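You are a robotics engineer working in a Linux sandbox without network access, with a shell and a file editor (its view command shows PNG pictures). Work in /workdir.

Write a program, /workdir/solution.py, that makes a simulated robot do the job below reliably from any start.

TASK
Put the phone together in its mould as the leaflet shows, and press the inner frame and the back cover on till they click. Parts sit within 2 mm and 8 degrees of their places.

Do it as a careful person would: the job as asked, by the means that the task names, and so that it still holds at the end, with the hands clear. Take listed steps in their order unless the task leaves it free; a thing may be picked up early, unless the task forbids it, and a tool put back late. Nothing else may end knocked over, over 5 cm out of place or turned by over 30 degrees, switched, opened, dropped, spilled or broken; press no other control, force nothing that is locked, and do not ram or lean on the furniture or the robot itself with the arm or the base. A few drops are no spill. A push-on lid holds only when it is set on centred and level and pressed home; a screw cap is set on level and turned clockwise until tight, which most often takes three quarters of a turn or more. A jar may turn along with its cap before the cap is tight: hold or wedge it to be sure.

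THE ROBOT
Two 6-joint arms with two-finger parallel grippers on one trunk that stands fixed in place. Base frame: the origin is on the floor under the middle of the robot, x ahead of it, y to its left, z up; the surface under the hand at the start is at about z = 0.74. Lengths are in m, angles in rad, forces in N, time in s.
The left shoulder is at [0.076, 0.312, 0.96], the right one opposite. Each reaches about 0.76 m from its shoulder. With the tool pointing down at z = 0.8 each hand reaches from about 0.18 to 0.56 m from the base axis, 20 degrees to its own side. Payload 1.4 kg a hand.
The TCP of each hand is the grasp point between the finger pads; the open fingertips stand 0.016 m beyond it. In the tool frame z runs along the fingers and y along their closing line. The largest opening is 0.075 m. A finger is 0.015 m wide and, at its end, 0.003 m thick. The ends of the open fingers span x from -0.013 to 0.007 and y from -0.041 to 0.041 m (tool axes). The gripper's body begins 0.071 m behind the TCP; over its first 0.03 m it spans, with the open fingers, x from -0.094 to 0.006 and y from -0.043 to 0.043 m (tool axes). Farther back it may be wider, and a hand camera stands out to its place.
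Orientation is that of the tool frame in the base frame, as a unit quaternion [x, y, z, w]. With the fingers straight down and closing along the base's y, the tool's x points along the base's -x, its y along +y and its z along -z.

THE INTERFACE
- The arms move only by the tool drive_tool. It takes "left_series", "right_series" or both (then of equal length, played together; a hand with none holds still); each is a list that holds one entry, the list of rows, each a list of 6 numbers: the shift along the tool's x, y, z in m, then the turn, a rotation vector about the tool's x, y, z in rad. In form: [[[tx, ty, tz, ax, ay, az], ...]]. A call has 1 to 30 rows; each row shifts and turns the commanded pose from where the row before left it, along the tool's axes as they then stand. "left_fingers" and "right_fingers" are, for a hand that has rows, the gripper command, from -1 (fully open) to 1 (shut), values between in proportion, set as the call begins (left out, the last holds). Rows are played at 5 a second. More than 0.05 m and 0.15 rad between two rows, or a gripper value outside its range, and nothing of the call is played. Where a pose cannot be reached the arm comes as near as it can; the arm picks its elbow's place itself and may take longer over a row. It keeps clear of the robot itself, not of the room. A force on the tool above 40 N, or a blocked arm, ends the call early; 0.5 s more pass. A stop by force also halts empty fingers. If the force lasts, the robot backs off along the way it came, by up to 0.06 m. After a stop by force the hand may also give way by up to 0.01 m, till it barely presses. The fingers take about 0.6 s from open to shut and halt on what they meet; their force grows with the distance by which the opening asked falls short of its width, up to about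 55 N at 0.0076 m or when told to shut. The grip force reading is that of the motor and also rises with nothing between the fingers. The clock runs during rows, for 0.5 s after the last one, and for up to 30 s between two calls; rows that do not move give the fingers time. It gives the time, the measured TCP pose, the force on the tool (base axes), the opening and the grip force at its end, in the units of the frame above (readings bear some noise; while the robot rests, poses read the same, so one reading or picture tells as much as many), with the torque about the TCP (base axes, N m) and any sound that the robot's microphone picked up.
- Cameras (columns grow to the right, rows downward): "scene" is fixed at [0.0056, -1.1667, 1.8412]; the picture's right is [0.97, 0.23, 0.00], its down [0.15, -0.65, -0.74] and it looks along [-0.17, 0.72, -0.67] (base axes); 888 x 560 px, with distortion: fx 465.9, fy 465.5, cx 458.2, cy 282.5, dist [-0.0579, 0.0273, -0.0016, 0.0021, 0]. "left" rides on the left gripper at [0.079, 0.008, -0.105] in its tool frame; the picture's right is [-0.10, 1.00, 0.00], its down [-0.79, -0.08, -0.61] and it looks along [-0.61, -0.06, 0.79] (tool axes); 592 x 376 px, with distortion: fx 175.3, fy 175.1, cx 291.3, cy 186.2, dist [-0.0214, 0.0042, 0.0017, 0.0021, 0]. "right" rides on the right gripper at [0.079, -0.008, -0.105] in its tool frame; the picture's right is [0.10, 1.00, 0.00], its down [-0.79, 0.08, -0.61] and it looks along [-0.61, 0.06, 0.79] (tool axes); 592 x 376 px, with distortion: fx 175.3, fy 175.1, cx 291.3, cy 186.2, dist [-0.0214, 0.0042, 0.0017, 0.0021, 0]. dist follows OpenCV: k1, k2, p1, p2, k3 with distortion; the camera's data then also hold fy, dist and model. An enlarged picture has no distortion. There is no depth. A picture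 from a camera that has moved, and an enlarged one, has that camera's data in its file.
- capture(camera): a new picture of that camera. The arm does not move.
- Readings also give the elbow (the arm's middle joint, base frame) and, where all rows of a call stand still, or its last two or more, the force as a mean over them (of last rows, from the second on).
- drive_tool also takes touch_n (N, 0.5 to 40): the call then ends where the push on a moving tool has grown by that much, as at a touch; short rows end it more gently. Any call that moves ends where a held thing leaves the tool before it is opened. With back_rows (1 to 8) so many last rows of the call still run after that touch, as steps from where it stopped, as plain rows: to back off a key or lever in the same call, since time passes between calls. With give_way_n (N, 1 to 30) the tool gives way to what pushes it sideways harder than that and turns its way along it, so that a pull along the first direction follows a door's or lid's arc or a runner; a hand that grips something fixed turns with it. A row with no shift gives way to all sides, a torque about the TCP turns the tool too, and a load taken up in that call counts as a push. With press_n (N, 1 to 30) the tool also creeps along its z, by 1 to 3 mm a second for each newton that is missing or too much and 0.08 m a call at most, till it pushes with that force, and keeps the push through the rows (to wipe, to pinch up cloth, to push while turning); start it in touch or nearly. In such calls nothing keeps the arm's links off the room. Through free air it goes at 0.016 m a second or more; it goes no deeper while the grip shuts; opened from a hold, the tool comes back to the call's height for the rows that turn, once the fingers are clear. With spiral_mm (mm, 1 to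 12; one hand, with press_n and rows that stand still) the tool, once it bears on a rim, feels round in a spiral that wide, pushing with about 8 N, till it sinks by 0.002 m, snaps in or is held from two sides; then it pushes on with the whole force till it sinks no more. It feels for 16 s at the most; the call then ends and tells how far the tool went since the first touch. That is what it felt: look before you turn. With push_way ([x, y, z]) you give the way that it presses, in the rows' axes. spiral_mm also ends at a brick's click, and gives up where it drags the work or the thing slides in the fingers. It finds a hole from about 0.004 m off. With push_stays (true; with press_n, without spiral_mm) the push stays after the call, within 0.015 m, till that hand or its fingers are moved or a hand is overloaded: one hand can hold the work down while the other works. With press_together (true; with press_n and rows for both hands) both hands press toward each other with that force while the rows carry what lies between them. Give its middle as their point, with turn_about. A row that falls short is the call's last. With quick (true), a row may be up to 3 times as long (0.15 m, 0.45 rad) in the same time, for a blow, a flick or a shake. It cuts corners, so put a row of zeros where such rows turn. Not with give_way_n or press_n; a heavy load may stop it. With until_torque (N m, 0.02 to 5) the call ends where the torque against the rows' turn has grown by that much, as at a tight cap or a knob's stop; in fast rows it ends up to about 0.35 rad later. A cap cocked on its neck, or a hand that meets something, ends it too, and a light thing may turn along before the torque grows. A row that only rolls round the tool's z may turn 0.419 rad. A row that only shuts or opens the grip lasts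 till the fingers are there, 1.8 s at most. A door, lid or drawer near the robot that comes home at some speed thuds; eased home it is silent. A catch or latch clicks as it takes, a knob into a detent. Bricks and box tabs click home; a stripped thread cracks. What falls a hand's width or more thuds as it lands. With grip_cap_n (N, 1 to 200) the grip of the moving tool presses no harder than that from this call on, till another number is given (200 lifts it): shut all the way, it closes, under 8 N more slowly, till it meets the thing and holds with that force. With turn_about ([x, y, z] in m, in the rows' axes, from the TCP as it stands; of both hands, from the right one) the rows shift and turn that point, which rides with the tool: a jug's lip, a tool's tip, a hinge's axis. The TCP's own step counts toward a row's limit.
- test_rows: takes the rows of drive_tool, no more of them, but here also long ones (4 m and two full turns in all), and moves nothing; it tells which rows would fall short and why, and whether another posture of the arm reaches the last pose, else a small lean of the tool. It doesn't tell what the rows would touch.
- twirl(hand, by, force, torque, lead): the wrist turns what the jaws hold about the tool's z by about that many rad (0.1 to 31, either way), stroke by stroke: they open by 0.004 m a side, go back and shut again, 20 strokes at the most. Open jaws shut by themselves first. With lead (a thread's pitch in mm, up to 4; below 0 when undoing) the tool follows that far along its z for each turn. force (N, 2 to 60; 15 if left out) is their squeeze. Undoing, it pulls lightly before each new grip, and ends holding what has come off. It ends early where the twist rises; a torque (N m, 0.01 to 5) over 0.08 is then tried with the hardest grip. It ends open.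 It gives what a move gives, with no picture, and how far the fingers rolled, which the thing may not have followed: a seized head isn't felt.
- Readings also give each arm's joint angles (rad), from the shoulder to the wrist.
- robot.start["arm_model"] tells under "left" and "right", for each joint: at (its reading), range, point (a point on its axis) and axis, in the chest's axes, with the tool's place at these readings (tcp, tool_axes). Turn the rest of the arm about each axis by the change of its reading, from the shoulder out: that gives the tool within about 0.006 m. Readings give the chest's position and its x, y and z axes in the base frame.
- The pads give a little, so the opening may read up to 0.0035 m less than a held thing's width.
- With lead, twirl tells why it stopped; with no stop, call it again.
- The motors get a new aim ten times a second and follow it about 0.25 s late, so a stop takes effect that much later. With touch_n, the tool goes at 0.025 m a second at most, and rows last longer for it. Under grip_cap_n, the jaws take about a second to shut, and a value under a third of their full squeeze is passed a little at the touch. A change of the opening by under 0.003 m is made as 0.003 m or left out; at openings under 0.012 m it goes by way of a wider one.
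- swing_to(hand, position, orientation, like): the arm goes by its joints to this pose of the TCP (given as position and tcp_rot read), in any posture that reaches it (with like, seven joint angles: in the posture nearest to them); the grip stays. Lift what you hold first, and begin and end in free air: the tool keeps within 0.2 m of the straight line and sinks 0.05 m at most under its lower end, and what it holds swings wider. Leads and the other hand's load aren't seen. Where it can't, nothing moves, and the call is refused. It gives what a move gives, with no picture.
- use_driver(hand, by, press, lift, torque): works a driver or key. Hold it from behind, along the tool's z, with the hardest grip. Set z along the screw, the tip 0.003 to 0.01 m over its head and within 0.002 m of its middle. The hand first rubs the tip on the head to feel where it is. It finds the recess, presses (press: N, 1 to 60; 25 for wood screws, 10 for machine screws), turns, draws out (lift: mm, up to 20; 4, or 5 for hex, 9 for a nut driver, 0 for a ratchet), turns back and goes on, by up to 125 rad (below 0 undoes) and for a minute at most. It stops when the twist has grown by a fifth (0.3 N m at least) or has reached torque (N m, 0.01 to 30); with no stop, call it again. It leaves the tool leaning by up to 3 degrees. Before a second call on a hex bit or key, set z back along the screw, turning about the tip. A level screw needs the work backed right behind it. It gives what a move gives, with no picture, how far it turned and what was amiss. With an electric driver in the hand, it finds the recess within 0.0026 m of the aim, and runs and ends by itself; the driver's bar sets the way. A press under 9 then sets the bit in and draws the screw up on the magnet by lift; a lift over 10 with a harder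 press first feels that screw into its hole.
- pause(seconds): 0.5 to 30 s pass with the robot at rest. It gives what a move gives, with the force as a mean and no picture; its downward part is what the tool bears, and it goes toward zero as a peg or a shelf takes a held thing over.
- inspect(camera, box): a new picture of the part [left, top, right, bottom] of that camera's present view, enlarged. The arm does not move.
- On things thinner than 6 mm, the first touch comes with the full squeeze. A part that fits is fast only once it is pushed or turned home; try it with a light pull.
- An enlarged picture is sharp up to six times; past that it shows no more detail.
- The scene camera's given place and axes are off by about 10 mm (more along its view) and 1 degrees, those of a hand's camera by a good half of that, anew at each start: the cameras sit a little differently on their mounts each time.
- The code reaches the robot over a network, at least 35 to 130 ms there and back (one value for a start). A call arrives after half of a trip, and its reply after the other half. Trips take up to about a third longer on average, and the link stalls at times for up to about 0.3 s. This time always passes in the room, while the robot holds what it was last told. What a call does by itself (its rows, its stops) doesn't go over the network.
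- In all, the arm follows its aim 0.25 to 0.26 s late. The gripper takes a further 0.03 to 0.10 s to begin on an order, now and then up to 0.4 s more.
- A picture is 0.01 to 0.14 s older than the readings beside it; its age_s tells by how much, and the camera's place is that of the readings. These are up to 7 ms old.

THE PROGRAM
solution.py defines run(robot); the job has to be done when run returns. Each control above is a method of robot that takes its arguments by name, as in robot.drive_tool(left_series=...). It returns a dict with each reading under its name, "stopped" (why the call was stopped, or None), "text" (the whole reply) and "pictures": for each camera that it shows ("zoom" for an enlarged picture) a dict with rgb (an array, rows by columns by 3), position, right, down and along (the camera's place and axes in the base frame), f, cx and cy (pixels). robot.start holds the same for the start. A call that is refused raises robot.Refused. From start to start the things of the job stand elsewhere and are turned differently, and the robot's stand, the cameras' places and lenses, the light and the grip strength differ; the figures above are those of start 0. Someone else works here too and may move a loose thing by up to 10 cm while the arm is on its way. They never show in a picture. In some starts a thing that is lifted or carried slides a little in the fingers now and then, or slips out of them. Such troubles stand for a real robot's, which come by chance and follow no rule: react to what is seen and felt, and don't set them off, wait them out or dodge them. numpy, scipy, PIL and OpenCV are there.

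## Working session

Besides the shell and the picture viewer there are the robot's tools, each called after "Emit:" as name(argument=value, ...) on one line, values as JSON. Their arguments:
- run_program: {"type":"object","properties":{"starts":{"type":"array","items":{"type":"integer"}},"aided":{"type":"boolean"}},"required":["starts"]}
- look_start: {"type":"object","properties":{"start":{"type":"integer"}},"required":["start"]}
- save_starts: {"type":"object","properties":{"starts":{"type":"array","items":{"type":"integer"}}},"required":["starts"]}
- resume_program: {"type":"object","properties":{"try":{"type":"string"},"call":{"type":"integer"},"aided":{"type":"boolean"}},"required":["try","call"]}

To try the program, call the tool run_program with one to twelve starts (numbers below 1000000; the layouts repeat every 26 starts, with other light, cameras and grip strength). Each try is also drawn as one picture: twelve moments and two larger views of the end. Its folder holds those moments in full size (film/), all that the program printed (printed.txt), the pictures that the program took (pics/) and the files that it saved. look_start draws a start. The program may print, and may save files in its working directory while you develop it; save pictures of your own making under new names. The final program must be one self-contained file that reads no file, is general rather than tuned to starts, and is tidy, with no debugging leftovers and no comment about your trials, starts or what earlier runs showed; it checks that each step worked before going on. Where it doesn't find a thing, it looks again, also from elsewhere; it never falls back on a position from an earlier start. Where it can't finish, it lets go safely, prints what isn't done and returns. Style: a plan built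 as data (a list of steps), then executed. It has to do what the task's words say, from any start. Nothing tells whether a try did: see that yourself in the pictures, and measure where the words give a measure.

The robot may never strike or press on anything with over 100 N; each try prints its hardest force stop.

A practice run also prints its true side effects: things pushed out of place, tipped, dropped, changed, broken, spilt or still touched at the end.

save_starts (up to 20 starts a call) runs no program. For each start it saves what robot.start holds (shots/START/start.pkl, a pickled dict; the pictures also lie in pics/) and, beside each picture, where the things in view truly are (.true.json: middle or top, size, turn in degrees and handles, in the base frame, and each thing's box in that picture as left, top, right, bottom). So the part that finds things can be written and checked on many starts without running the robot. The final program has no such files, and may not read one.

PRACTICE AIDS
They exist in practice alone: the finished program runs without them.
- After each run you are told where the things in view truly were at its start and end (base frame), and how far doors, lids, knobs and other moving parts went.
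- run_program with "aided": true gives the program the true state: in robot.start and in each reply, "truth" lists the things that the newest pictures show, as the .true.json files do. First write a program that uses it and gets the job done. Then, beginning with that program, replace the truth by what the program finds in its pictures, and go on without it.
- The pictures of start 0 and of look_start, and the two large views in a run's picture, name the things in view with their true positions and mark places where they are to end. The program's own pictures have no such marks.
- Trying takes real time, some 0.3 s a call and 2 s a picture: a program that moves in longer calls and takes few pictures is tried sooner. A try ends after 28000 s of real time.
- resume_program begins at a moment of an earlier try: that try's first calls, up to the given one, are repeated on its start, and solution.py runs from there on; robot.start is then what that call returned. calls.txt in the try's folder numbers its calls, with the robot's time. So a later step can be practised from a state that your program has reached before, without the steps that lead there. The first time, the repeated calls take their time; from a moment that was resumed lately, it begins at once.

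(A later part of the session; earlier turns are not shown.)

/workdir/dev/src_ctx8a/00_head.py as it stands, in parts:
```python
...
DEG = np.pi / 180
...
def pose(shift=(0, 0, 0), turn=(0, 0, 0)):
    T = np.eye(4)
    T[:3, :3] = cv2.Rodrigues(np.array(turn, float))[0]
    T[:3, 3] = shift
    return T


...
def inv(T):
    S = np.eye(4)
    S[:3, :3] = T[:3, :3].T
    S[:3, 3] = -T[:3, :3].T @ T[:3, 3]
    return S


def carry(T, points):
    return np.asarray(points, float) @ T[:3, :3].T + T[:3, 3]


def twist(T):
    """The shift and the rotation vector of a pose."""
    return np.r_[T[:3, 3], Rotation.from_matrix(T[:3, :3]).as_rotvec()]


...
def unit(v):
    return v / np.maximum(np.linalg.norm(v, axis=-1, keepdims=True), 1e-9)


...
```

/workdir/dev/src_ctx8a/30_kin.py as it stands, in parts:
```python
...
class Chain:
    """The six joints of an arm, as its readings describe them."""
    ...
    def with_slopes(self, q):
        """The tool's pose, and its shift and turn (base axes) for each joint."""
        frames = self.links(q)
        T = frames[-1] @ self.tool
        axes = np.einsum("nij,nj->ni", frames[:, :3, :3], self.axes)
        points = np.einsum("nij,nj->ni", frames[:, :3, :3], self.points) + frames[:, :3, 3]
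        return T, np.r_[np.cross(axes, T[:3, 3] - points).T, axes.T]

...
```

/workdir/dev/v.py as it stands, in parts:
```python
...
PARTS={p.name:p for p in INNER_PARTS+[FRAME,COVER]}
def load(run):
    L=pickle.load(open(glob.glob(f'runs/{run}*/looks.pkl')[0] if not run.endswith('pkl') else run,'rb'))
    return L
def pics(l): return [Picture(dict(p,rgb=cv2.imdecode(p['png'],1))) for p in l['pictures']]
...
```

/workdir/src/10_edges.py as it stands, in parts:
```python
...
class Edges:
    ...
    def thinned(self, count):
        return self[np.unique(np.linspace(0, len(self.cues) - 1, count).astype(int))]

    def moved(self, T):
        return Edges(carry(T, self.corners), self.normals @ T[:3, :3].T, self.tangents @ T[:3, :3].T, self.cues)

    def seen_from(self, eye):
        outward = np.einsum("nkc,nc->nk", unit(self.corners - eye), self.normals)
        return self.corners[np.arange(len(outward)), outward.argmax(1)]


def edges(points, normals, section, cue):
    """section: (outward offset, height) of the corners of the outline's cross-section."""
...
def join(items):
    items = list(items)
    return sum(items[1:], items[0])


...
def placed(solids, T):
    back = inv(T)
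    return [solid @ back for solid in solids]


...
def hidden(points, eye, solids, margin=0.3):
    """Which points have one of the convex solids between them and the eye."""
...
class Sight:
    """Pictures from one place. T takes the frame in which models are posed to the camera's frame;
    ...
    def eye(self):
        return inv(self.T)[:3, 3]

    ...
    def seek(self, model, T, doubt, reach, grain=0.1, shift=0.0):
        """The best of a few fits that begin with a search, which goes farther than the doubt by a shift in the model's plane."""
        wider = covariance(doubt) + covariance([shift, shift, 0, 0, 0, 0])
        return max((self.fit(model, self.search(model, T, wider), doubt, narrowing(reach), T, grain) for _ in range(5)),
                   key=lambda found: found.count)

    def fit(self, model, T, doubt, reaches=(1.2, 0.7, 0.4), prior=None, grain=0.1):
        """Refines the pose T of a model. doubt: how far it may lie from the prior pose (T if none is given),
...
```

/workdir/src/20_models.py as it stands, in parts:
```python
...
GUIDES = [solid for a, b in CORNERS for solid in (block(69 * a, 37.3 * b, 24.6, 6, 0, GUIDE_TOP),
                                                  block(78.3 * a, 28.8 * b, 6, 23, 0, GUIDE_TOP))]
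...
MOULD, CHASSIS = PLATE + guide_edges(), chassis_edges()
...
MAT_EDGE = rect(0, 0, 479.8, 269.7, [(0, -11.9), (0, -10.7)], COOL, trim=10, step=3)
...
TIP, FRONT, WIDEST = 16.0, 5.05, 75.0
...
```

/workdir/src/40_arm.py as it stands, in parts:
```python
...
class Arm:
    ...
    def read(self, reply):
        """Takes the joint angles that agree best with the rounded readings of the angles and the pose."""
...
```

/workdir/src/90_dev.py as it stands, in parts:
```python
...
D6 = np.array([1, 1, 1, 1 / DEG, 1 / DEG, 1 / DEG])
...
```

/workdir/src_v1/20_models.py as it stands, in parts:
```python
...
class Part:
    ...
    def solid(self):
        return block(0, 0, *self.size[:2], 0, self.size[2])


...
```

```bash
cd /workdir && cat dev/v.py dev/common.py; grep -h -B4 -A3 "mat was not made" runs/029_start122/log.txt | cut -c1-220 | head -90
```

```text
"""v.py run k1 k2 ... : close-ups of looks (k = last picture, k.i picture i)"""
from common import *
PARTS={p.name:p for p in INNER_PARTS+[FRAME,COVER]}
def load(run):
    L=pickle.load(open(glob.glob(f'runs/{run}*/looks.pkl')[0] if not run.endswith('pkl') else run,'rb'))
    return L
def pics(l): return [Picture(dict(p,rgb=cv2.imdecode(p['png'],1))) for p in l['pictures']]
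if __name__=='__main__':
    ims=[];plain='-p' in sys.argv;K=2 if '-2' in sys.argv else 1
    for a in [a for a in sys.argv[1:] if a[0]!='-']:
        if '_' in a: L=load(a);continue
        k,_,i=a.partition('.');l=L[int(k)];p=pics(l)[int(i or -1)]
        im=cv2.resize(p.rgb.astype(np.uint8),None,fx=K,fy=K,interpolation=cv2.INTER_CUBIC)
        if not plain:
            for q in l['fits']:
                if q['model']: draw(p,Edges(**q['model']),q['eye']@q['found']['T'],(),(255,0,0),im,K)
                elif i=='0': draw(p,MAT_EDGE if q['name']=='mat' else MOULD,q['eye']@q['found']['T'],l['solids'],(0,255,0),im,K)
        cv2.putText(im,a,(3,16),0,.6,(255,255,0),2);ims.append(im)
    sheet(ims,'pics/a.png',3 if K==1 else 2)
import glob,pickle,sys,time,os
os.chdir('/workdir')
import numpy as np
np.set_printoptions(precision=2,suppress=True,linewidth=220)
def source(upto=89): return ''.join(open(f).read() for f in sorted(glob.glob('/workdir/src/*.py')) if int(f.split('/')[-1][:2])<=upto)
exec(compile(source(),'src','exec'),globals())
def read_cam(c): return from_axes([c['right'],c['down'],c['along']],1000*np.array(c['position']))
def loadex(path,pre=''):
    V={}
    log,mv=pickle.load(open(path,'rb'))
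    for tag,P,r in log:
        c=r['pictures']['zoom'];c['reply']={k:v for k,v in r.items() if k not in('pictures','text')}
        V.setdefault(pre+tag,[]).append(c)
    return V
def draw(p,model,T,solids=(),col=(255,0,0),im=None,k=2):
    if im is None: im=cv2.resize(p.rgb.astype(np.uint8),None,fx=k,fy=k,interpolation=cv2.INTER_CUBIC)
    P=carry(T,model.seen_from(inv(T)[:3,3]));P=P[~hidden(P,np.zeros(3),solids)&p.shows(P)]
    for u in p.project(P):
        cv2.circle(im,tuple(np.rint(((u+.5)*k-.5)*16).astype(int).tolist()),14,col,-1,cv2.LINE_AA,4)
    return im
def sheet(ims,out,cols=3):
    h=max(i.shape[0] for i in ims);w=max(i.shape[1] for i in ims);W=np.zeros((h*((len(ims)+cols-1)//cols),w*cols,3),np.uint8)
    for k,i in enumerate(ims): W[k//cols*h:k//cols*h+i.shape[0],k%cols*w:k%cols*w+i.shape[1]]=np.nan_to_num(i).clip(0,255)
    cv2.imwrite(out,W[...,::-1])
D6=np.array([1,1,1,1/DEG,1/DEG,1/DEG])
PICK selfie camera left spot [0.00 0.00 0.48 0.00 0.00 0.00] roll/pitch [  0. -18.] elbows (0.88 1.28) cost 10.08 cpu 2.00 c 585
  L111l t877 c590 tip [205.5 -56.7  18.8] d [-0.4  1.4  1.1] all 0.68/191 mat 0.80/119 +rul 1.00/22 !sel 0.74/56 [205.15 -59.85 -3.16 -0.02 -0.01 5.95] sel 0.89/68 [205.26 -59.86 -3.20 0.00 0.00 4.57] 
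  L112l t882 c594 tip [207.7 -57.9   5.6] d [-0.3  0.3 -0.1] all 0.72/175 mat 0.83/96 -rul 1.00/22 sel 0.82/62 [205.22 -59.85 -3.20 0.00 0.00 4.03] 
  L113l t911 c606 tip [209.8 -58.2   4.4] d [ 1.  -0.5  0.8] all 0.85/205 mat 1.00/115 +rul 1.00/22 sel 0.88/67 [205.18 -59.84 -3.20 0.00 0.00 3.79] 
TROUBLE the mat was not made out c 612
  L114l t923 c612 tip [208.  -60.6  -1.2] d [0. 0. 0.] !all 0.21/92 
  HOPS 15 first [0.3 1.5 2.9] rms [1.2 1.  2.1] bias [-0.2 -0.7  0.3  0.3 -1.1 -0.1]
STATE selfie camera 614
--
  L147l t1218 c787 tip [-2.7 88.5 -2.9] d [-0.5  0.2  0.4] all 0.68/314 mou 0.88/116 --bat 1.00/207 [-0.20 88.21 -3.20 0.00 0.00 3.05] 
  L148l t1227 c792 tip [-0.1 92.8 -0.1] d [0.2 0.1 0.3] all 0.64/299 !mou 0.56/101 --bat 0.97/209 [-0.23 88.22 -3.20 0.00 0.00 2.98] 
  HOPS 4 first [-1.8 -3.1 -6.8] rms [0.6 1.3 3.1] bias [-0.3  0.2 -0.4  1.  -1.   0.1]
  CLOSED at [1.31 -0.37 0.30 -0.03 -0.36 0.15] opening 69.20 of 70
TROUBLE the mat was not made out c 796
  L149l t1230 c796 tip [ 0.4 91.8 -0.8] d [0. 0. 0.] !all 0.35/205 
STATE battery 798
  L150l t1240 c806 tip [-35.4 -42.7 149.1] d [ 0.7 -0.1 -0.7] all 0.67/604 mat 1.00/352 mou 0.97/306 --rul 1.00/57 
--
  L152l t1250 c813 tip [18.3  5.2 34. ] d [-1.   0.5 -0.1] all 0.74/394 !mat 0.27/59 mou 0.83/199 ++!bat 0.07/75 [1.03 90.63 -4.19 0.19 0.56 3.67] bat 0.82/166 [0.59 91.12 -4.60 0.41 0.22 3.24] 
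PICK battery left spot [0.00 0.00 0.70 0.00 0.00 90.00] roll/pitch [ -0. -24.] elbows (0.90 1.72) cost 11.58 cpu 7.38 c 813
  L153l t1262 c817 tip [ 3.4 93.6 23.9] d [ 2.1 -0.6  0.3] all 0.65/368 mat 1.00/77 mou 0.93/128 +-!bat 0.74/159 [-0.44 87.77 -3.22 -0.01 -0.01 2.83] bat 0.73/158 [-0.43 87.75 -3.20 0.00 0.00 2.83] 
  L154l t1267 c821 tip [-2.2 91.2  3.8] d [-0.   0.   0.1] all 0.69/329 !mat 0.75/9 mou 0.90/123 --bat 0.94/202 [-0.39 87.82 -3.20 0.00 0.00 2.85] 
TROUBLE the mat was not made out c 826
  L155l t1276 c826 tip [-0.6 91.5 -0.4] d [0. 0. 0.] !all 0.29/254 
  HOPS 4 first [-1.6  0.2  0.1] rms [0.8 1.3 0.7] bias [-0.2  0.2 -0.5  1.  -1.   0.2]
STATE battery 828
PICK battery left spot [0.00 0.00 0.70 0.00 0.00 90.00] roll/pitch [ -0. -24.] elbows (0.94 1.72) cost 11.42 cpu 7.09 c 828
  L156l t1289 c832 tip [-1.6 88.9 16.4] d [-0.9  0.1 -0.4] all 0.67/379 mat 0.96/79 mou 0.95/139 +-!bat 0.38/130 [-1.67 87.75 -3.32 -0.04 -0.03 3.02] bat 0.74/159 [-1.95 87.64 -3.20 0.00 0.00 3.04] 
  L157l t1294 c836 tip [-1.3 90.1  3.3] d [-0.6  0.2  0.1] all 0.70/327 mou 0.93/121 --bat 1.00/215 [-1.89 87.71 -3.20 0.00 0.00 3.05] 
TROUBLE the mat was not made out c 842
  L158l t1306 c842 tip [-2.9 91.5 -0. ] d [0. 0. 0.] !all 0.39/259 
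  HOPS 5 first [ 1.4 -1.  -0.3] rms [0.7 1.  3. ] bias [-0.2  0.2 -0.7  1.2 -0.9  0.2]
STATE battery 844
--
  OFFSET selfie camera [-0.01 0.11 0.45 2.69 -2.61 -0.01] sd z 0.24 c 914
STATE inner frame 914
PICK inner frame left spot [0.00 0.00 0.50 0.00 0.00 180.00] roll/pitch [-2. -0.] elbows (0.67 1.50) cost 11.59 cpu 4.00 c 914
  L173l t1432 c917 tip [-142.    83.4   25.6] d [ 4.2 -0.   0.9] all 0.71/290 mat 0.75/128 mou 0.82/98 rul 1.00/28 inn 0.75/224 [-147.45 84.65 -3.20 0.00 0.00 -0.12] 
TROUBLE the mat was not made out c 921
  L174l t1437 c921 tip [-145.7   80.4   -7.1] d [0. 0. 0.] !all 0.32/173 
  HOPS 1 first [ 1.8 -4.3 -7.2] rms  bias [-0.1  1.5 -1.5  1.5 -0.5 -0.2]
STATE inner frame 922
--
  PUSH clicks 1 calls 3 tip [ -3.7 -21.4   8.3]
STATE back cover 1007
PICK back cover right spot [53.50 20.00 2.10 0.00 0.00 90.00] roll/pitch [  0. -36.] elbows (0.92 0.83) cost 21.24 cpu 11.26 c 1007
  L192r t1608 c1013 tip [199.9 105.5  18.9] d [ 1.1 -2.7 -1.8] all 0.71/181 mat 0.96/105 !mou 0.57/14 bac 0.84/214 [147.90 84.75 -3.20 0.00 0.00 -0.08] 
TROUBLE the mat was not made out c 1017
  L193r t1613 c1017 tip [202.1 107.6   4.9] d [0. 0. 0.] !all 0.07/106 
  HOPS 1 first [ 0.6 -1.8 -1. ] rms  bias [ 0.1  0.   0.3 -0.3  0.2  0.1]
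STATE back cover 1019
--
  L194r t1630 c1023 tip [201.5 107.1  19. ] d [-1.4 -0.7  0. ] all 0.81/201 mat 0.99/105 !mou 0.27/4 bac 0.91/234 [147.94 84.63 -3.20 0.00 0.00 0.03] 
  L195r t1635 c1027 tip [201.3 108.8   7. ] d [-0.3 -0.2 -0.3] all 0.90/218 mat 0.97/101 bac 0.90/231 [147.94 84.57 -3.20 0.00 0.00 0.13] 
  L196r t1644 c1032 tip [201.3 110.3   2.6] d [0.5 0.4 0.4] all 0.85/203 mat 0.92/94 bac 0.90/228 [147.91 84.56 -3.20 0.00 0.00 0.22] 
  L197r t1664 c1041 tip [200.9 109.5   2.6] d [-0.4 -0.   0.2] all 0.88/212 mat 0.97/101 bac 0.90/227 [147.91 84.55 -3.20 0.00 0.00 0.28] 
TROUBLE the mat was not made out c 1051
  L198r t1687 c1051 tip [201.  108.6   2.3] d [0. 0. 0.] !all 0.18/132 
  HOPS 19 first [ 0.2 -0.4  1.5] rms [0.7 0.7 1.1] bias [-0.   0.4 -0.  -0.2 -0.1 -0.1]
STATE back cover 1053
--
  L207r t1781 c1100 tip [200.2 110.3   5.5] d [-0.4 -0.8 -1. ] all 0.88/214 mat 0.97/102 bac 0.91/231 [147.67 84.96 -3.20 0.00 0.00 0.84] 
  L208r t1784 c1103 tip [200.9 110.3   2.8] d [0.7 0.7 0.7] all 0.89/217 mat 0.97/102 bac 0.91/229 [147.65 84.93 -3.20 0.00 0.00 0.91] 
  L209r t1810 c1114 tip [200.3 110.    2.9] d [ 0.3 -0.2 -0.3] all 0.86/209 mat 0.97/103 bac 0.89/225 [147.64 84.95 -3.20 0.00 0.00 0.95] 
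  L210r t1816 c1118 tip [201.2 110.7   2.7] d [-0.3  0.   0.4] all 0.88/213 mat 0.97/102 bac 0.89/227 [147.64 84.95 -3.20 0.00 0.00 0.97] 
TROUBLE the mat was not made out c 1123
  L211r t1825 c1123 tip [200.5 109.9   2.3] d [0. 0. 0.] !all 0.10/134 
  HOPS 16 first [-0.2  0.7  0.7] rms [0.8 0.7 1.2] bias [-0.1  0.3 -0.2 -0.  -0.3 -0.2]
STATE back cover 1125
--
PICK back cover right spot [53.50 20.00 2.10 0.00 0.00 90.00] roll/pitch [  0. -36.] elbows (0.77 0.78) cost 22.15 cpu 7.06 c 1201
  L226r t1977 c1205 tip [207.8 112.4  24.1] d [-4.4  0.5  1.3] all 0.52/107 mat 0.99/81 bac 0.93/239 [155.10 92.14 -3.20 0.00 0.00 -6.57] 
  L227r t1982 c1209 tip [210.2 112.3   9.1] d [-0.4  1.1  2. ] all 0.89/189 mat 1.00/81 bac 0.91/232 [155.10 92.00 -3.20 0.00 0.00 -6.51] 
  L228r t2010 c1221 tip [211.5 111.3   2.6] d [-0.1 -0.5 -1.2] all 0.87/181 mat 0.91/75 bac 0.89/225 [155.09 91.93 -3.20 0.00 0.00 -6.40] 
TROUBLE the mat was not made out c 1232
  L229r t2036 c1232 tip [212.  112.4   1.7] d [0. 0. 0.] !all 0.44/91 
  HOPS 20 first [-0.5  0.6  1.3] rms [1.  2.2 1.8] bias [-0.1  0.4  0.5  0.  -0.3 -0.4]
STATE back cover 1234
```

```bash
cd /workdir && cat > dev/k8.py <<'E'
"""replay of failed bearings: how far was the true pose from the expected one?"""
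from v import *
import re
for s in sys.argv[1:]:
    run='029_start'+s;L=load(run);log=open(f'runs/{run}/log.txt').read()
    for k,sh in re.findall(r'L(\d+)[lr] .*!all (\S+)',log):
        k=int(k);l=L[k];p=L[k-1]
        S=Sight(pics(l),l['T'],l['solids']);eye=S.eye
        parts=[(PARTS[n],T) for n,T in l['loose'].items()]
        def shown(model,T,thing):
            pts=carry(T,model.seen_from(carry(inv(T),eye)))
            sol=[q.solid@inv(U) for q,U in parts if q is not thing]
            return model[~hidden(pts,eye,placed(GUIDES,l['mould']),-.3)&~hidden(pts,eye,sol,.7)].moved(T)
        whole=join([shown(MAT_EDGE,np.eye(4),None),shown(MOULD,l['mould'],None)]+[shown(q.edges.thinned(20+int(sum(q.size)/2)),T,q) for q,T in parts])
        tip=carry(l['tool'],(0,0,TIP));C=pose(tip);m=whole.moved(inv(C))
        out=[]
        for sd,a in ((1,.003),(2,.008),(3,.015)):
            f=S.seek(m,C,[sd,sd,sd,a,a,a],2,.6);out.append('%.2f/%d %s'%(f.share,f.count,(twist(inv(f.T)@C)*D6).round(1)))
        print(s,k,sh,'tipz %.1f'%tip[2],'dq',((l['q']-p['q'])/DEG).round(1),' | '.join(out))
E
python3 dev/k8.py 104 107 113 116 119 122 124
```

```text
104 131 0.09/163 tipz -2.9 dq [-0.   0.2  0.7 -1.2  0.1  0.5] 0.84/302 [ 1.7  0.  -0.7 -0.  -0.  -0.1] | 0.87/314 [ 2.   0.1 -0.6 -0.  -0.  -0.2] | 0.87/314 [ 2.   0.1 -0.6 -0.  -0.  -0.2]
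107 62 0.26/114 tipz -1.9 dq [-0.2  0.4  0.2 -0.8 -0.1  0.2] 0.67/160 [-0.2 -0.7  0.5  0.1  0.  -0. ] | 0.70/167 [-0.2 -0.9  0.4  0.1  0.   0. ] | 0.71/170 [-0.  -0.9  0.2  0.2  0.   0.1]
113 125 0.08/65 tipz -7.2 dq [-0.3  0.1  1.4 -1.   0.3  0. ] 0.50/107 [ 1.  -0.  -0.8  0.  -0.   0. ] | 0.65/142 [ 2.2  0.  -0.6 -0.2 -0.1 -0. ] | 0.65/142 [ 2.2  0.  -0.6 -0.2 -0.1 -0.1]
113 128 0.30/107 tipz -5.3 dq [ 0.  -1.4  2.4 -1.4 -0.1  0.5] 0.67/157 [ 0.7 -1.  -0.2  0.  -0.   0.1] | 0.72/169 [ 0.7 -1.1 -0.2  0.  -0.1  0.1] | 0.71/161 [ 1.9 -0.6 -0.5 -0.2 -0.1 -0.2]
113 163 0.07/177 tipz 5.8 dq [-0.3  2.4  0.1 -2.5  0.8 -0.4] 0.74/229 [ 1.8 -0.9 -1.2 -0.   0.  -0. ] | 0.89/276 [ 2.1 -0.5 -1.9 -0.1  0.2 -0. ] | 0.87/267 [ 2.1 -0.4 -2.  -0.1  0.2  0. ]
113 166 0.09/141 tipz 1.4 dq [-0.1  0.4  0.4 -0.7 -0.2 -0. ] 0.80/229 [-1.4 -0.1 -0.1 -0.  -0.1  0.1] | 0.83/236 [-1.5 -0.  -0.2 -0.1 -0.   0.1] | 0.84/240 [-1.5  0.2 -0.3 -0.1  0.1  0.2]
116 55 0.14/98 tipz -1.7 dq [-0.1  0.6 -0.  -0.3 -0.1 -0.1] 0.71/143 [-0.  -0.8  0.4  0.1 -0.  -0. ] | 0.85/171 [-0.1 -1.   0.3  0.1 -0.  -0.1] | 0.84/168 [ 0.9 -1.5 -0.7  0.1 -0.  -0.2]
116 91 0.36/257 tipz -2.3 dq [ 0.2  0.  -0.  -0.  -0.  -0. ] 0.65/305 [-0.7  0.3  0.2 -0.1 -0.   0.2] | 0.66/306 [-0.7  0.3  0.3 -0.1 -0.1  0.2] | 0.66/307 [-0.7  0.3  0.3 -0.1 -0.1  0.2]
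119 109 0.45/102 tipz -1.7 dq [-0.4  0.6  6.3 -5.5  1.  -0.3] 0.28/97 [-0.3  0.6 -0.4  0.  -0.  -0.1] | 0.59/135 [ 0.3  2.1  0.3 -0.  -0.2 -0.1] | 0.61/140 [ 0.2  2.1  0.3 -0.  -0.4 -0.1]
119 137 0.09/93 tipz 0.8 dq [-0.2  0.2  0.2 -0.4 -0.6 -0.2] 0.82/188 [ 1.3  0.4  0.5  0.   0.1 -0.1] | 0.84/193 [ 1.4  0.4  0.4  0.   0.1 -0.1] | 0.84/192 [ 1.4  0.3  0.4  0.   0.1 -0.2]
119 153 0.14/127 tipz 1.6 dq [ 0.2  0.1  0.4 -0.8 -0.  -0. ] 0.83/202 [ 1.6  0.   0.   0.   0.  -0. ] | 0.86/208 [ 1.7  0.1 -0.  -0.   0.  -0.1] | 0.86/208 [ 1.7  0.1 -0.  -0.  -0.  -0.1]
122 114 0.21/92 tipz -1.2 dq [ 0.1  0.4  0.5 -0.2  0.1 -0.2] 0.72/175 [-1.   0.8 -0.8 -0.   0.   0.1] | 0.83/202 [-1.3  1.  -0.6  0.   0.1  0.2] | 0.83/201 [-0.9  0.3 -1.3  0.3 -0.4  0.5]
122 149 0.35/205 tipz -0.8 dq [ 0.1 -0.2  0.6 -0.4  0.  -0. ] 0.48/221 [-0.9  0.   0.3  0.  -0.1  0.1] | 0.62/255 [-1.7  0.2  0.2  0.1 -0.2 -0.1] | 0.63/257 [-1.7  0.2  0.2  0.1 -0.2 -0.1]
122 155 0.29/254 tipz -0.4 dq [ 0.1  0.7 -0.5 -0.1  0.   0.2] 0.40/261 [ 0.4  0.1  0.5  0.  -0.   0.1] | 0.45/262 [-0.2 -0.1  0.8 -0.   0.   0.2] | 0.51/270 [ 0.2 -0.4  1.  -0.2  0.1  0.3]
122 158 0.39/259 tipz -0.0 dq [-0.2 -0.1  1.  -1.5  0.1 -0.2] 0.59/298 [ 1.6 -0.4  0.5  0.  -0.  -0.1] | 0.73/342 [ 1.8 -0.5  0.6  0.1 -0.2 -0.3] | 0.73/340 [ 1.8 -0.5  0.7  0.1 -0.2 -0.4]
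122 174 0.32/173 tipz -7.1 dq [-0.2  2.6  2.2 -3.7  0.8  0.1] 0.70/245 [-0.7  1.6  0.7  0.1 -0.1  0.1] | 0.78/274 [-0.8  1.6  0.8  0.1 -0.2  0.2] | 0.78/275 [-0.8  1.6  0.8  0.1 -0.2  0.2]
122 193 0.07/106 tipz 4.9 dq [-0.5  1.9 -0.7 -0.9 -0.5  0.6] 0.59/146 [-1.7 -0.  -0.2 -0.  -0.  -0. ] | 0.80/201 [-2.1 -0.5 -0.  -0.   0.   0.2] | 0.80/202 [-2.1 -0.5 -0.   0.   0.1  0.3]
122 198 0.18/132 tipz 2.3 dq [-0.  -0.3  0.7 -0.4 -0.1  0.1] 0.86/212 [ 1.  -0.1  0.1  0.   0.   0. ] | 0.88/217 [ 1.1 -0.1  0.1  0.   0.1  0. ] | 0.88/217 [ 1.1 -0.1  0.   0.   0.1  0. ]
122 211 0.10/134 tipz 2.3 dq [ 0.2 -0.1  0.2 -0.1  0.3  0.1] 0.84/208 [ 1.3  0.2  0.4  0.   0.1 -0. ] | 0.89/218 [ 1.4  0.4  0.2  0.   0.1 -0.1] | 0.89/217 [ 1.5  0.4  0.2 -0.   0.1 -0.1]
122 229 0.44/91 tipz 1.7 dq [-0.1  0.2 -0.2 -0.1 -0.   0.2] 0.44/92 [-0.2 -0.1 -0.3 -0.  -0.   0. ] | 0.17/56 [-1.3  1.2  1.8 -0.1  0.   0. ] | 0.37/78 [-1.7  1.5  2.7 -0.2  0.4 -0. ]
124 116 0.45/219 tipz 19.7 dq [ -4.   -3.5  10.2 -30.6  25.1  85.4] 0.19/134 [ 0.3  0.9  1.2  0.  -0.   0. ] | 0.44/305 [ 5.5 -0.8  3.7  1.  -0.4 -0.5] | 0.62/336 [ 5.2 -0.5  3.5  1.3 -0.5 -0.7]
124 120 0.39/162 tipz -0.2 dq [-0.  -0.   0.1 -0.1  0.  -0. ] 0.45/188 [ 0.1 -0.5  0.3  0.1 -0.  -0.1] | 0.60/252 [-0.4 -0.2  0.5  0.6 -0.  -0.4] | 0.61/257 [-0.5 -0.1  0.5  0.7 -0.  -0.4]
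124 143 0.21/60 tipz -3.5 dq [ 0.2 -1.3  2.5 -1.2 -0.1  1.4] 0.19/54 [-0.7  0.2 -0.2  0.   0.  -0. ] | 0.75/214 [-1.6  3.6  3.1  0.3 -0.1  0.2] | 0.94/267 [-1.6  3.6  3.4  0.4 -0.4  0.2]
124 147 0.44/172 tipz -3.6 dq [-0.1 -0.2  0.6 -0.4  0.  -0.2] 0.81/236 [ 1.1 -0.2 -0.2 -0.  -0.  -0. ] | 0.85/246 [ 1.2 -0.  -0.5 -0.1 -0.1 -0.1] | 0.86/251 [ 1.3  0.  -0.6 -0.2 -0.3 -0.2]
```

```bash
cd /workdir && cat > dev/k9.py <<'E'
"""wide refit of all looks: innovation against the prediction, and what is left against the accepted pose"""
from v import *
import re
out=[]
for s in sys.argv[1:]:
    run='029_start'+s;L=load(run)
    for k,l in enumerate(L):
        if k<8 or 'tool' not in l or l['mould'] is None or not l['fits'] or L[k-1]['side']!=l['side']: continue
        p=L[k-1]
        tip=carry(l['tool'],(0,0,TIP))
        if tip[2]>14: continue
        S=Sight(pics(l),l['T'],l['solids']);eye=S.eye
        parts=[(PARTS[n],T) for n,T in l['loose'].items()]+[(PARTS[n],l['mould']@PARTS[n].seat) for n in l['fitted']]
        def shown(model,T,thing):
            pts=carry(T,model.seen_from(carry(inv(T),eye)))
            sol=[q.solid@inv(U) for q,U in parts if q is not thing]
            return model[~hidden(pts,eye,placed(GUIDES,l['mould']),-.3)&~hidden(pts,eye,sol,.7)].moved(T)
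        kind=l['fits'][0]['name']
        if kind=='mat': whole=join([shown(MAT_EDGE,np.eye(4),None),shown(MOULD,l['mould'],None)]+[shown(q.edges.thinned(20+int(sum(q.size)/2)),T,q) for q,T in parts if q.name in l['loose']])
        else: whole=shown(MOULD+CHASSIS,l['mould'],None)
        pred=inv(l['T'])@inv(l['mount']);ptip=carry(pred,(0,0,TIP))
        C=pose(ptip);m=whole.moved(inv(C))
        f=S.seek(m,C,[1.5,1.5,1.5,.005,.005,.005],1.5,.3)
        new=C@inv(f.T)@pred
        S2=Sight(S.pictures,inv(l['tool']@l['mount']),l['solids']);g=S2.fit(m,C,[.01,.01,.01,1e-5,1e-5,1e-5],(.45,))
        out.append(dict(s=s,k=k,kind=kind,ok=l['fits'][0]['ok'],q=l['q'],dq=l['q']-p['q'],pred=pred,new=new,tool=l['tool'],side=l['side'],wide=(f.share,f.count),acc=(g.share,g.count),sd=np.sqrt(np.diag(f.doubt)),dc=l['call']-p['call']))
pickle.dump(out,open('dev/k9_%s.pkl'%sys.argv[1],'wb'))
E
(python3 dev/k9.py 104 107 108 113 & python3 dev/k9.py 116 119 122 124; wait); cat > dev/k9b.py <<'E'
from common import *
o=sum((pickle.load(open(f,'rb')) for f in glob.glob('dev/k9_*.pkl')),[])
tip=lambda T:carry(T,(0,0,TIP))
for kind in('mat','mould'):
  for s in sorted({r['s'] for r in o}):
    R=[r for r in o if r['s']==s and r['kind']==kind and r['ok']]
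    inn=np.array([tip(r['new'])-tip(r['pred']) for r in R]);left=np.array([tip(r['new'])-tip(r['tool']) for r in R])
    gain=np.array([r['wide'][1]/max(r['acc'][1],1) for r in R])
    print(kind,s,len(R),'inn rms',np.sqrt((inn**2).mean(0)),'max',np.abs(inn).max(0),'left rms',np.sqrt((left**2).mean(0)),'max',np.abs(left).max(0),'gain>1.1:',(gain>1.1).sum(),'sd',np.median([r['sd'][:3] for r in R],0))
E
python3 dev/k9b.py
```

```text
mat 104 42 inn rms [0.72 0.36 0.29] max [1.54 1.01 0.79] left rms [0.11 0.09 0.14] max [0.32 0.37 0.33] gain>1.1: 1 sd [0.11 0.1  0.13]
mat 107 34 inn rms [0.6  0.46 0.45] max [1.68 1.51 1.03] left rms [0.21 0.17 0.22] max [0.62 0.46 0.61] gain>1.1: 2 sd [0.12 0.11 0.14]
mat 108 30 inn rms [0.65 0.35 0.23] max [1.5  0.71 0.56] left rms [0.09 0.09 0.12] max [0.23 0.27 0.28] gain>1.1: 2 sd [0.11 0.1  0.13]
mat 113 62 inn rms [0.69 0.35 0.41] max [1.89 1.33 1.47] left rms [0.15 0.18 0.22] max [0.97 1.1  0.96] gain>1.1: 0 sd [0.12 0.14 0.18]
mat 116 34 inn rms [0.49 0.47 0.32] max [1.32 1.39 0.97] left rms [0.18 0.17 0.15] max [0.56 0.76 0.49] gain>1.1: 4 sd [0.11 0.11 0.14]
mat 119 49 inn rms [0.6  0.44 0.38] max [1.65 1.5  0.91] left rms [0.11 0.17 0.13] max [0.32 0.61 0.47] gain>1.1: 4 sd [0.11 0.2  0.2 ]
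mat 122 66 inn rms [0.88 0.52 0.74] max [4.85 1.65 3.7 ] left rms [0.12 0.16 0.17] max [0.51 0.44 0.69] gain>1.1: 5 sd [0.11 0.18 0.19]
mat 124 58 inn rms [0.6  0.35 0.6 ] max [1.67 1.25 2.91] left rms [0.16 0.15 0.15] max [0.66 0.47 0.38] gain>1.1: 6 sd [0.11 0.22 0.19]
mould 104 43 inn rms [0.45 0.45 0.31] max [1.11 1.22 1.08] left rms [0.07 0.04 0.07] max [0.42 0.25 0.29] gain>1.1: 0 sd [0.09 0.1  0.17]
mould 107 44 inn rms [0.44 0.42 0.26] max [1.47 0.97 0.68] left rms [0.02 0.03 0.04] max [0.06 0.1  0.1 ] gain>1.1: 0 sd [0.09 0.09 0.18]
mould 108 33 inn rms [0.47 0.47 0.24] max [1.06 1.08 0.59] left rms [0.06 0.02 0.04] max [0.33 0.04 0.09] gain>1.1: 0 sd [0.08 0.1  0.17]
mould 113 34 inn rms [0.54 0.38 0.35] max [1.46 0.9  0.9 ] left rms [0.05 0.02 0.05] max [0.27 0.08 0.15] gain>1.1: 0 sd [0.11 0.12 0.17]
mould 116 34 inn rms [0.32 0.32 0.24] max [0.76 0.6  0.59] left rms [0.02 0.03 0.03] max [0.08 0.08 0.07] gain>1.1: 0 sd [0.12 0.09 0.16]
mould 119 35 inn rms [0.55 0.41 0.51] max [1.12 0.92 1.34] left rms [0.16 0.04 0.05] max [0.93 0.12 0.13] gain>1.1: 0 sd [0.09 0.13 0.19]
mould 122 38 inn rms [0.69 0.55 0.46] max [2.97 2.7  1.77] left rms [0.03 0.03 0.1 ] max [0.07 0.11 0.47] gain>1.1: 0 sd [0.09 0.1  0.16]
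mould 124 44 inn rms [0.46 0.41 0.35] max [0.98 1.31 1.17] left rms [0.06 0.04 0.05] max [0.31 0.14 0.15] gain>1.1: 0 sd [0.14 0.14 0.18]
```

```bash
cd /workdir && cat > dev/k9c.py <<'E'
from common import *
o=sum((pickle.load(open(f,'rb')) for f in glob.glob('dev/k9_*.pkl')),[])
st=pickle.load(open('shots/0/start.pkl','rb'));CH={s:Chain(st,s) for s in('left','right')}
tip=lambda T:carry(T,(0,0,TIP))
rows=[]
for r in o:
    if r['wide'][0]<.6: continue
    ch=CH[r['side']];T,J=ch.with_slopes(r['q'])
    W=T@inv(r['pred'])   # work -> base, roughly
    d=W[:3,:3]@(tip(r['new'])-tip(r['pred']))
    out=unit(np.r_[(T[:3,3]-ch.points[0])[:2],0]);tan=np.cross((0,0,1),out)*np.sign(ch.axes[0,2])
    rows.append((d@out,d@tan,d[2],*(r['dq']/DEG),r['dc'],r['kind']=='mat',np.linalg.norm((T[:3,3]-ch.points[0])[:2]),int(r['s']),r['k']))
R=np.array(rows)
small=np.abs(R[:,3:9]).max(1)<1.2
print(len(R),small.sum())
for nm,m in(('small',small),('large',~small)):
    print(nm,'rms rad/tan/z',np.sqrt((R[m,:3]**2).mean(0)),'mean',R[m,:3].mean(0))
    print(' tan hist',np.histogram(R[m,1],np.arange(-2.25,2.3,.3))[0])
    print(' rad hist',np.histogram(R[m,0],np.arange(-2.25,2.3,.3))[0])
    X=np.c_[R[m,3:9].clip(-.5,.5),np.ones(m.sum())]
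    c,*_=np.linalg.lstsq(X,R[m,:3],rcond=None);print(c.T,'res',(R[m,:3]-X@c).std(0))
m=small
for lo,hi in((-2,-.3),(-.3,-.15),(-.15,-.05),(-.05,.05),(.05,.15),(.15,.3),(.3,2)):
    n=m&(R[:,3]>lo)&(R[:,3]<=hi);print(lo,hi,n.sum(),R[n,1].mean().round(2),R[n,1].std().round(2))
E
python3 dev/k9c.py
```

```text
695 433
small rms rad/tan/z [0.31 0.59 0.34] mean [-0.01  0.04  0.03]
 tan hist [  1   3   2   7  22  47  66 114  81  46  19  14  10   0   1]
 rad hist [  0   0   0   2   4  30 102 167 101  22   4   1   0   0   0]
[[ 0.05 -0.24 -0.13 -0.07 -0.08 -0.19  0.02]
 [-1.41  0.05 -0.1  -0.04  0.24  0.5   0.01]
 [-0.17 -0.28 -0.18 -0.11 -0.09 -0.12  0.07]] res [0.31 0.56 0.33]
large rms rad/tan/z [0.53 0.8  0.61] mean [-0.03  0.05 -0.16]
 tan hist [ 1  4  2 11 16 27 39 42 45 32 20  9  5  6  1]
 rad hist [  0   0   0   0   6  21  64 100  45  13   5   1   3   0   1]
[[-0.22 -0.41  0.03 -0.48  0.18  0.13 -0.11]
 [-0.06  0.06  0.08 -0.86 -0.31  0.33 -0.38]
 [-0.21 -0.27  0.21 -0.35  0.01  0.36 -0.3 ]] res [0.5  0.77 0.56]
-2 -0.3 9 0.35 0.42
-0.3 -0.15 55 0.21 0.62
-0.15 -0.05 119 0.21 0.54
-0.05 0.05 134 -0.0 0.49
0.05 0.15 82 -0.19 0.55
0.15 0.3 30 -0.3 0.75
0.3 2 4 0.92 0.48
```

```bash
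cd /workdir && ls -t exp | head -12; cat exp/squeeze.py; tail -40 runs/035*/log.txt | cut -c1-200; grep -n "fingers\|cap" runs/035*/calls.txt | tail -8 | cut -c1-250
```

```text
squeeze.py
rest.py
touch.py
e6.py
e5.py
e4.py
e3.py
e2.py
e1.py
def EXPERIMENT(self):
    for name in ("small camera", "selfie camera"):
      part = all_parts()[name]
      grip = self.choose_grip(part)
      arm, tips = self.use(grip.arm), inv(grip.tool) @ grip.spot
      self.travel(at_transit(self.lying(part) @ grip.tool))
      arm.take_aim()
      arm.fingers(grip.width + 10)
      self.look(target=part, reach=5)
      for rep, dz, mode in itertools.product(range(3), (0, 0.9), ("fast", "cap25", "cap6")):
        spot = grip.spot @ pose((0, 0, dz))
        self.home_in(lambda: (self.lying(part) @ spot, tips), area(-3, 3, -grip.width / 2, grip.width / 2, 0, 2),
                     (1.1 + grip.width / 50, 0.8 + grip.width / 100, 0.5), lambda: self.look(target=part))
        T = self.lying(part)
        tool = arm.tool
        def rel():
            return twist(inv(grip.spot) @ inv(T) @ tool @ inv(arm.tool) @ self.poses[part] @ grip.spot)
        at = twist(inv(T @ grip.spot) @ arm.tool @ tips)
        if mode == "fast":
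            arm.play([[0] * 6], **{arm.side + "_fingers": 1 - 2 * (grip.width - 3.5) / WIDEST}, grip_cap_n=200)
        else:
            arm.play([[0] * 6], **{arm.side + "_fingers": 1}, grip_cap_n=int(mode[3:]))
        op = arm.opening
        self.suppose(part, T, 1.5, 0.05, 0.01, 0.04)
        self.look(target=part)
        k = len(LOOKS) - 1
        closed, moved = rel(), twist(inv(T @ grip.spot) @ arm.tool @ tips) - at
        arm.fingers(grip.width + 10)
        self.suppose(part, T, 1, 0.0, 0.0, 0.04)
        self.look(target=part)
        note("RES", name, mode, "L", k, "low %.1f y %.1f yaw %.1f" % (at[2] + grip.spot[2, 3], at[1], at[5] / DEG), "opening", op, "arm moved", moved[:3].round(1), "closed", closed[:2].round(1), "opened", twist(inv(T @ grip.spot) @ self.poses[part] @ grip.spot)[:2].round(1), "at", self.poses[part][:2, 3].round(1))
      self.rise(arm, TRANSIT)
  L125r t770 c617 tip [205.4 -61.5  -3.1] d [-0.  -0.1 -0.3] all 0.84/264 mat 1.00/114 +++rul 1.00/23 sel 0.76/58 [204.74 -60.75 -3.20 0.00 0.00 -1.91] 
  L126r t779 c622 tip [205.2 -60.7  -2.3] d [-0.2  0.3  0.2] all 0.88/274 mat 1.00/113 +++rul 1.00/23 sel 0.87/66 [204.73 -60.76 -3.20 0.00 0.00 -1.88] 
  HOPS 5 first [ 0.2 -1.6 -0.8] rms [0.8 0.7 0.5] bias [-0.1 -0.1 -0.2  0.2 -0.2 -0.3]
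  L127r t781 c625 tip [204.8 -60.5  -2.3] d [ 0.1 -0.2  0. ] all 0.85/260 mat 1.00/115 +++rul 1.00/23 sel 0.85/44 [205.54 -60.45 -3.20 -0.02 -0.01 -1.42] 
  L128r t782 c628 tip [204.8 -60.6  -2.3] d [ 0.1 -0.1  0.1] all 0.85/268 mat 1.00/114 +++rul 1.00/23 sel 0.87/66 [204.37 -60.66 -3.20 0.00 0.00 -1.87] 
RES selfie camera fast L 127 low 0.6 y 0.1 yaw 0.1 opening 6.80 arm moved [-0.4  0.1  0.1] closed [1.2 0.2] opened [-0.4  0.1] at [204.4 -60.7]
  L129r t787 c632 tip [205.2 -63.6   0.2] d [ 0.2 -0.3 -0.2] all 0.87/273 mat 1.00/115 +++rul 1.00/23 sel 0.86/65 [204.36 -60.67 -3.20 0.00 0.00 -1.95] 
  L130r t791 c635 tip [205.3 -60.9  -2.4] d [-0.2  0.2  0.1] all 0.89/279 mat 1.00/114 +++rul 1.00/23 sel 0.88/67 [204.39 -60.68 -3.20 0.00 0.00 -1.88] 
  HOPS 2 first [ 0.2 -2.7 -1.2] rms [0.8 0.4 0. ] bias [-0.1 -0.1 -0.2  0.2 -0.2 -0.3]
  L131r t792 c638 tip [205.3 -60.6  -2.4] d [ 0.1 -0.   0.1] all 0.84/258 mat 1.00/116 +++rul 1.00/23 sel 0.79/42 [205.65 -60.56 -3.20 -0.00 0.08 -1.84] 
  L132r t794 c641 tip [205.3 -60.7  -2.4] d [-0.1 -0.1 -0.2] all 0.86/269 mat 1.00/114 +++rul 1.00/23 sel 0.87/66 [204.95 -60.66 -3.20 0.00 0.00 -2.07] 
RES selfie camera cap25 L 131 low 0.6 y -0.2 yaw -0.3 opening 6.80 arm moved [-0.   0.3 -0.1] closed [ 1.3 -0.2] opened [0.6 0. ] at [205.  -60.7]
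  L133r t799 c645 tip [205.1 -61.6   0.6] d [-0.3  0.3  0.2] all 0.87/279 mat 0.96/115 +++rul 1.00/23 sel 0.86/65 [204.95 -60.67 -3.20 0.00 0.00 -2.23] 
  L134r t817 c653 tip [206.2 -60.6  -2.1] d [0.4 0.2 0.1] all 0.87/273 mat 1.00/114 +++rul 1.00/23 sel 0.75/57 [204.91 -60.60 -3.20 0.00 0.00 -2.39] 
  HOPS 7 first [-0.  -1.2 -1.2] rms [0.5 0.7 1. ] bias [-0.1  0.  -0.4  0.3 -0.2 -0.5]
  L135r t819 c656 tip [206.  -60.4  -1.7] d [0.6 0.  0. ] all 0.81/248 mat 1.00/116 +++rul 1.00/23 sel 0.75/39 [205.46 -60.36 -3.20 -0.01 0.01 -2.22] 
  L136r t821 c659 tip [206.1 -59.6  -1.9] d [-0.3 -0.4 -0.3] all 0.87/270 mat 1.00/114 +++rul 1.00/23 sel 0.86/65 [204.95 -60.47 -3.20 0.00 0.00 -2.43] 
RES selfie camera cap6 L 135 low 0.8 y 0.1 yaw -0.2 opening 7.00 arm moved [-0.2  0.2  0.4] closed [0.7 0.1] opened [0.  0.1] at [205.  -60.5]
  L137r t826 c663 tip [204.3 -62.8   0.5] d [-0.4  0.5  0.1] all 0.84/264 mat 0.97/112 +++rul 1.00/24 sel 0.80/61 [205.02 -60.43 -3.20 0.00 0.00 -2.43] 
  L138r t832 c667 tip [204.6 -61.   -2.4] d [-0.4 -0.9 -0.4] all 0.88/276 mat 1.00/114 +++rul 1.00/24 sel 0.87/66 [205.04 -60.43 -3.20 0.00 0.00 -2.49] 
  L139r t836 c670 tip [205.8 -60.4  -1.2] d [0.  0.1 0.2] all 0.89/280 mat 1.00/114 +++rul 0.87/20 sel 0.86/65 [204.98 -60.44 -3.20 0.00 0.00 -2.48] 
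  HOPS 4 first [-0.7 -2.8 -2.1] rms [0.4 0.4 0.4] bias [-0.2  0.1 -0.6  0.5 -0.2 -0.5]
  L140r t837 c673 tip [205.7 -60.2  -1.1] d [0.2 0.2 0.2] all 0.85/261 mat 1.00/116 +++rul 1.00/23 sel 0.84/42 [206.25 -60.04 -3.20 -0.01 0.01 -2.17] 
  AIM right c 674
TROUBLE the right arm was stopped: stopped in row 1 (right hand): the force on the tool passed its limit at 40 N (the readings are from after the stop); the commanded pose is now the measured one c 67
Traceback (most recent call last):
  File "solution.py", line 1948, in run
    EXPERIMENT(load_state(robot, *STATE))
    ~~~~~~~~~~^^^^^^^^^^^^^^^^^^^^^^^^^^^
  File "solution.py", line 1987, in EXPERIMENT
    arm.fingers(grip.width + 10)
    ~~~~~~~~~~~^^^^^^^^^^^^^^^^^
  File "solution.py", line 930, in fingers
    self.play([[0] * 6], **{self.side + "_fingers": 1 - 2 * opening / WIDEST}, grip_cap_n=200)
    ~~~~~~~~~^^^^^^^^^^^^^^^^^^^^^^^^^^^^^^^^^^^^^^^^^^^^^^^^^^^^^^^^^^^^^^^^^^^^^^^^^^^^^^^^^
  File "solution.py", line 849, in play
    raise Trouble(f"the {self.side} arm was stopped: {reply['stopped']}")
<run_path>.Trouble: the right arm was stopped: stopped in row 1 (right hand): the force on the tool passed its limit at 40 N (the readings are from after the stop); the commanded pose is now the measu

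END calls 675 cpu 68.15
```

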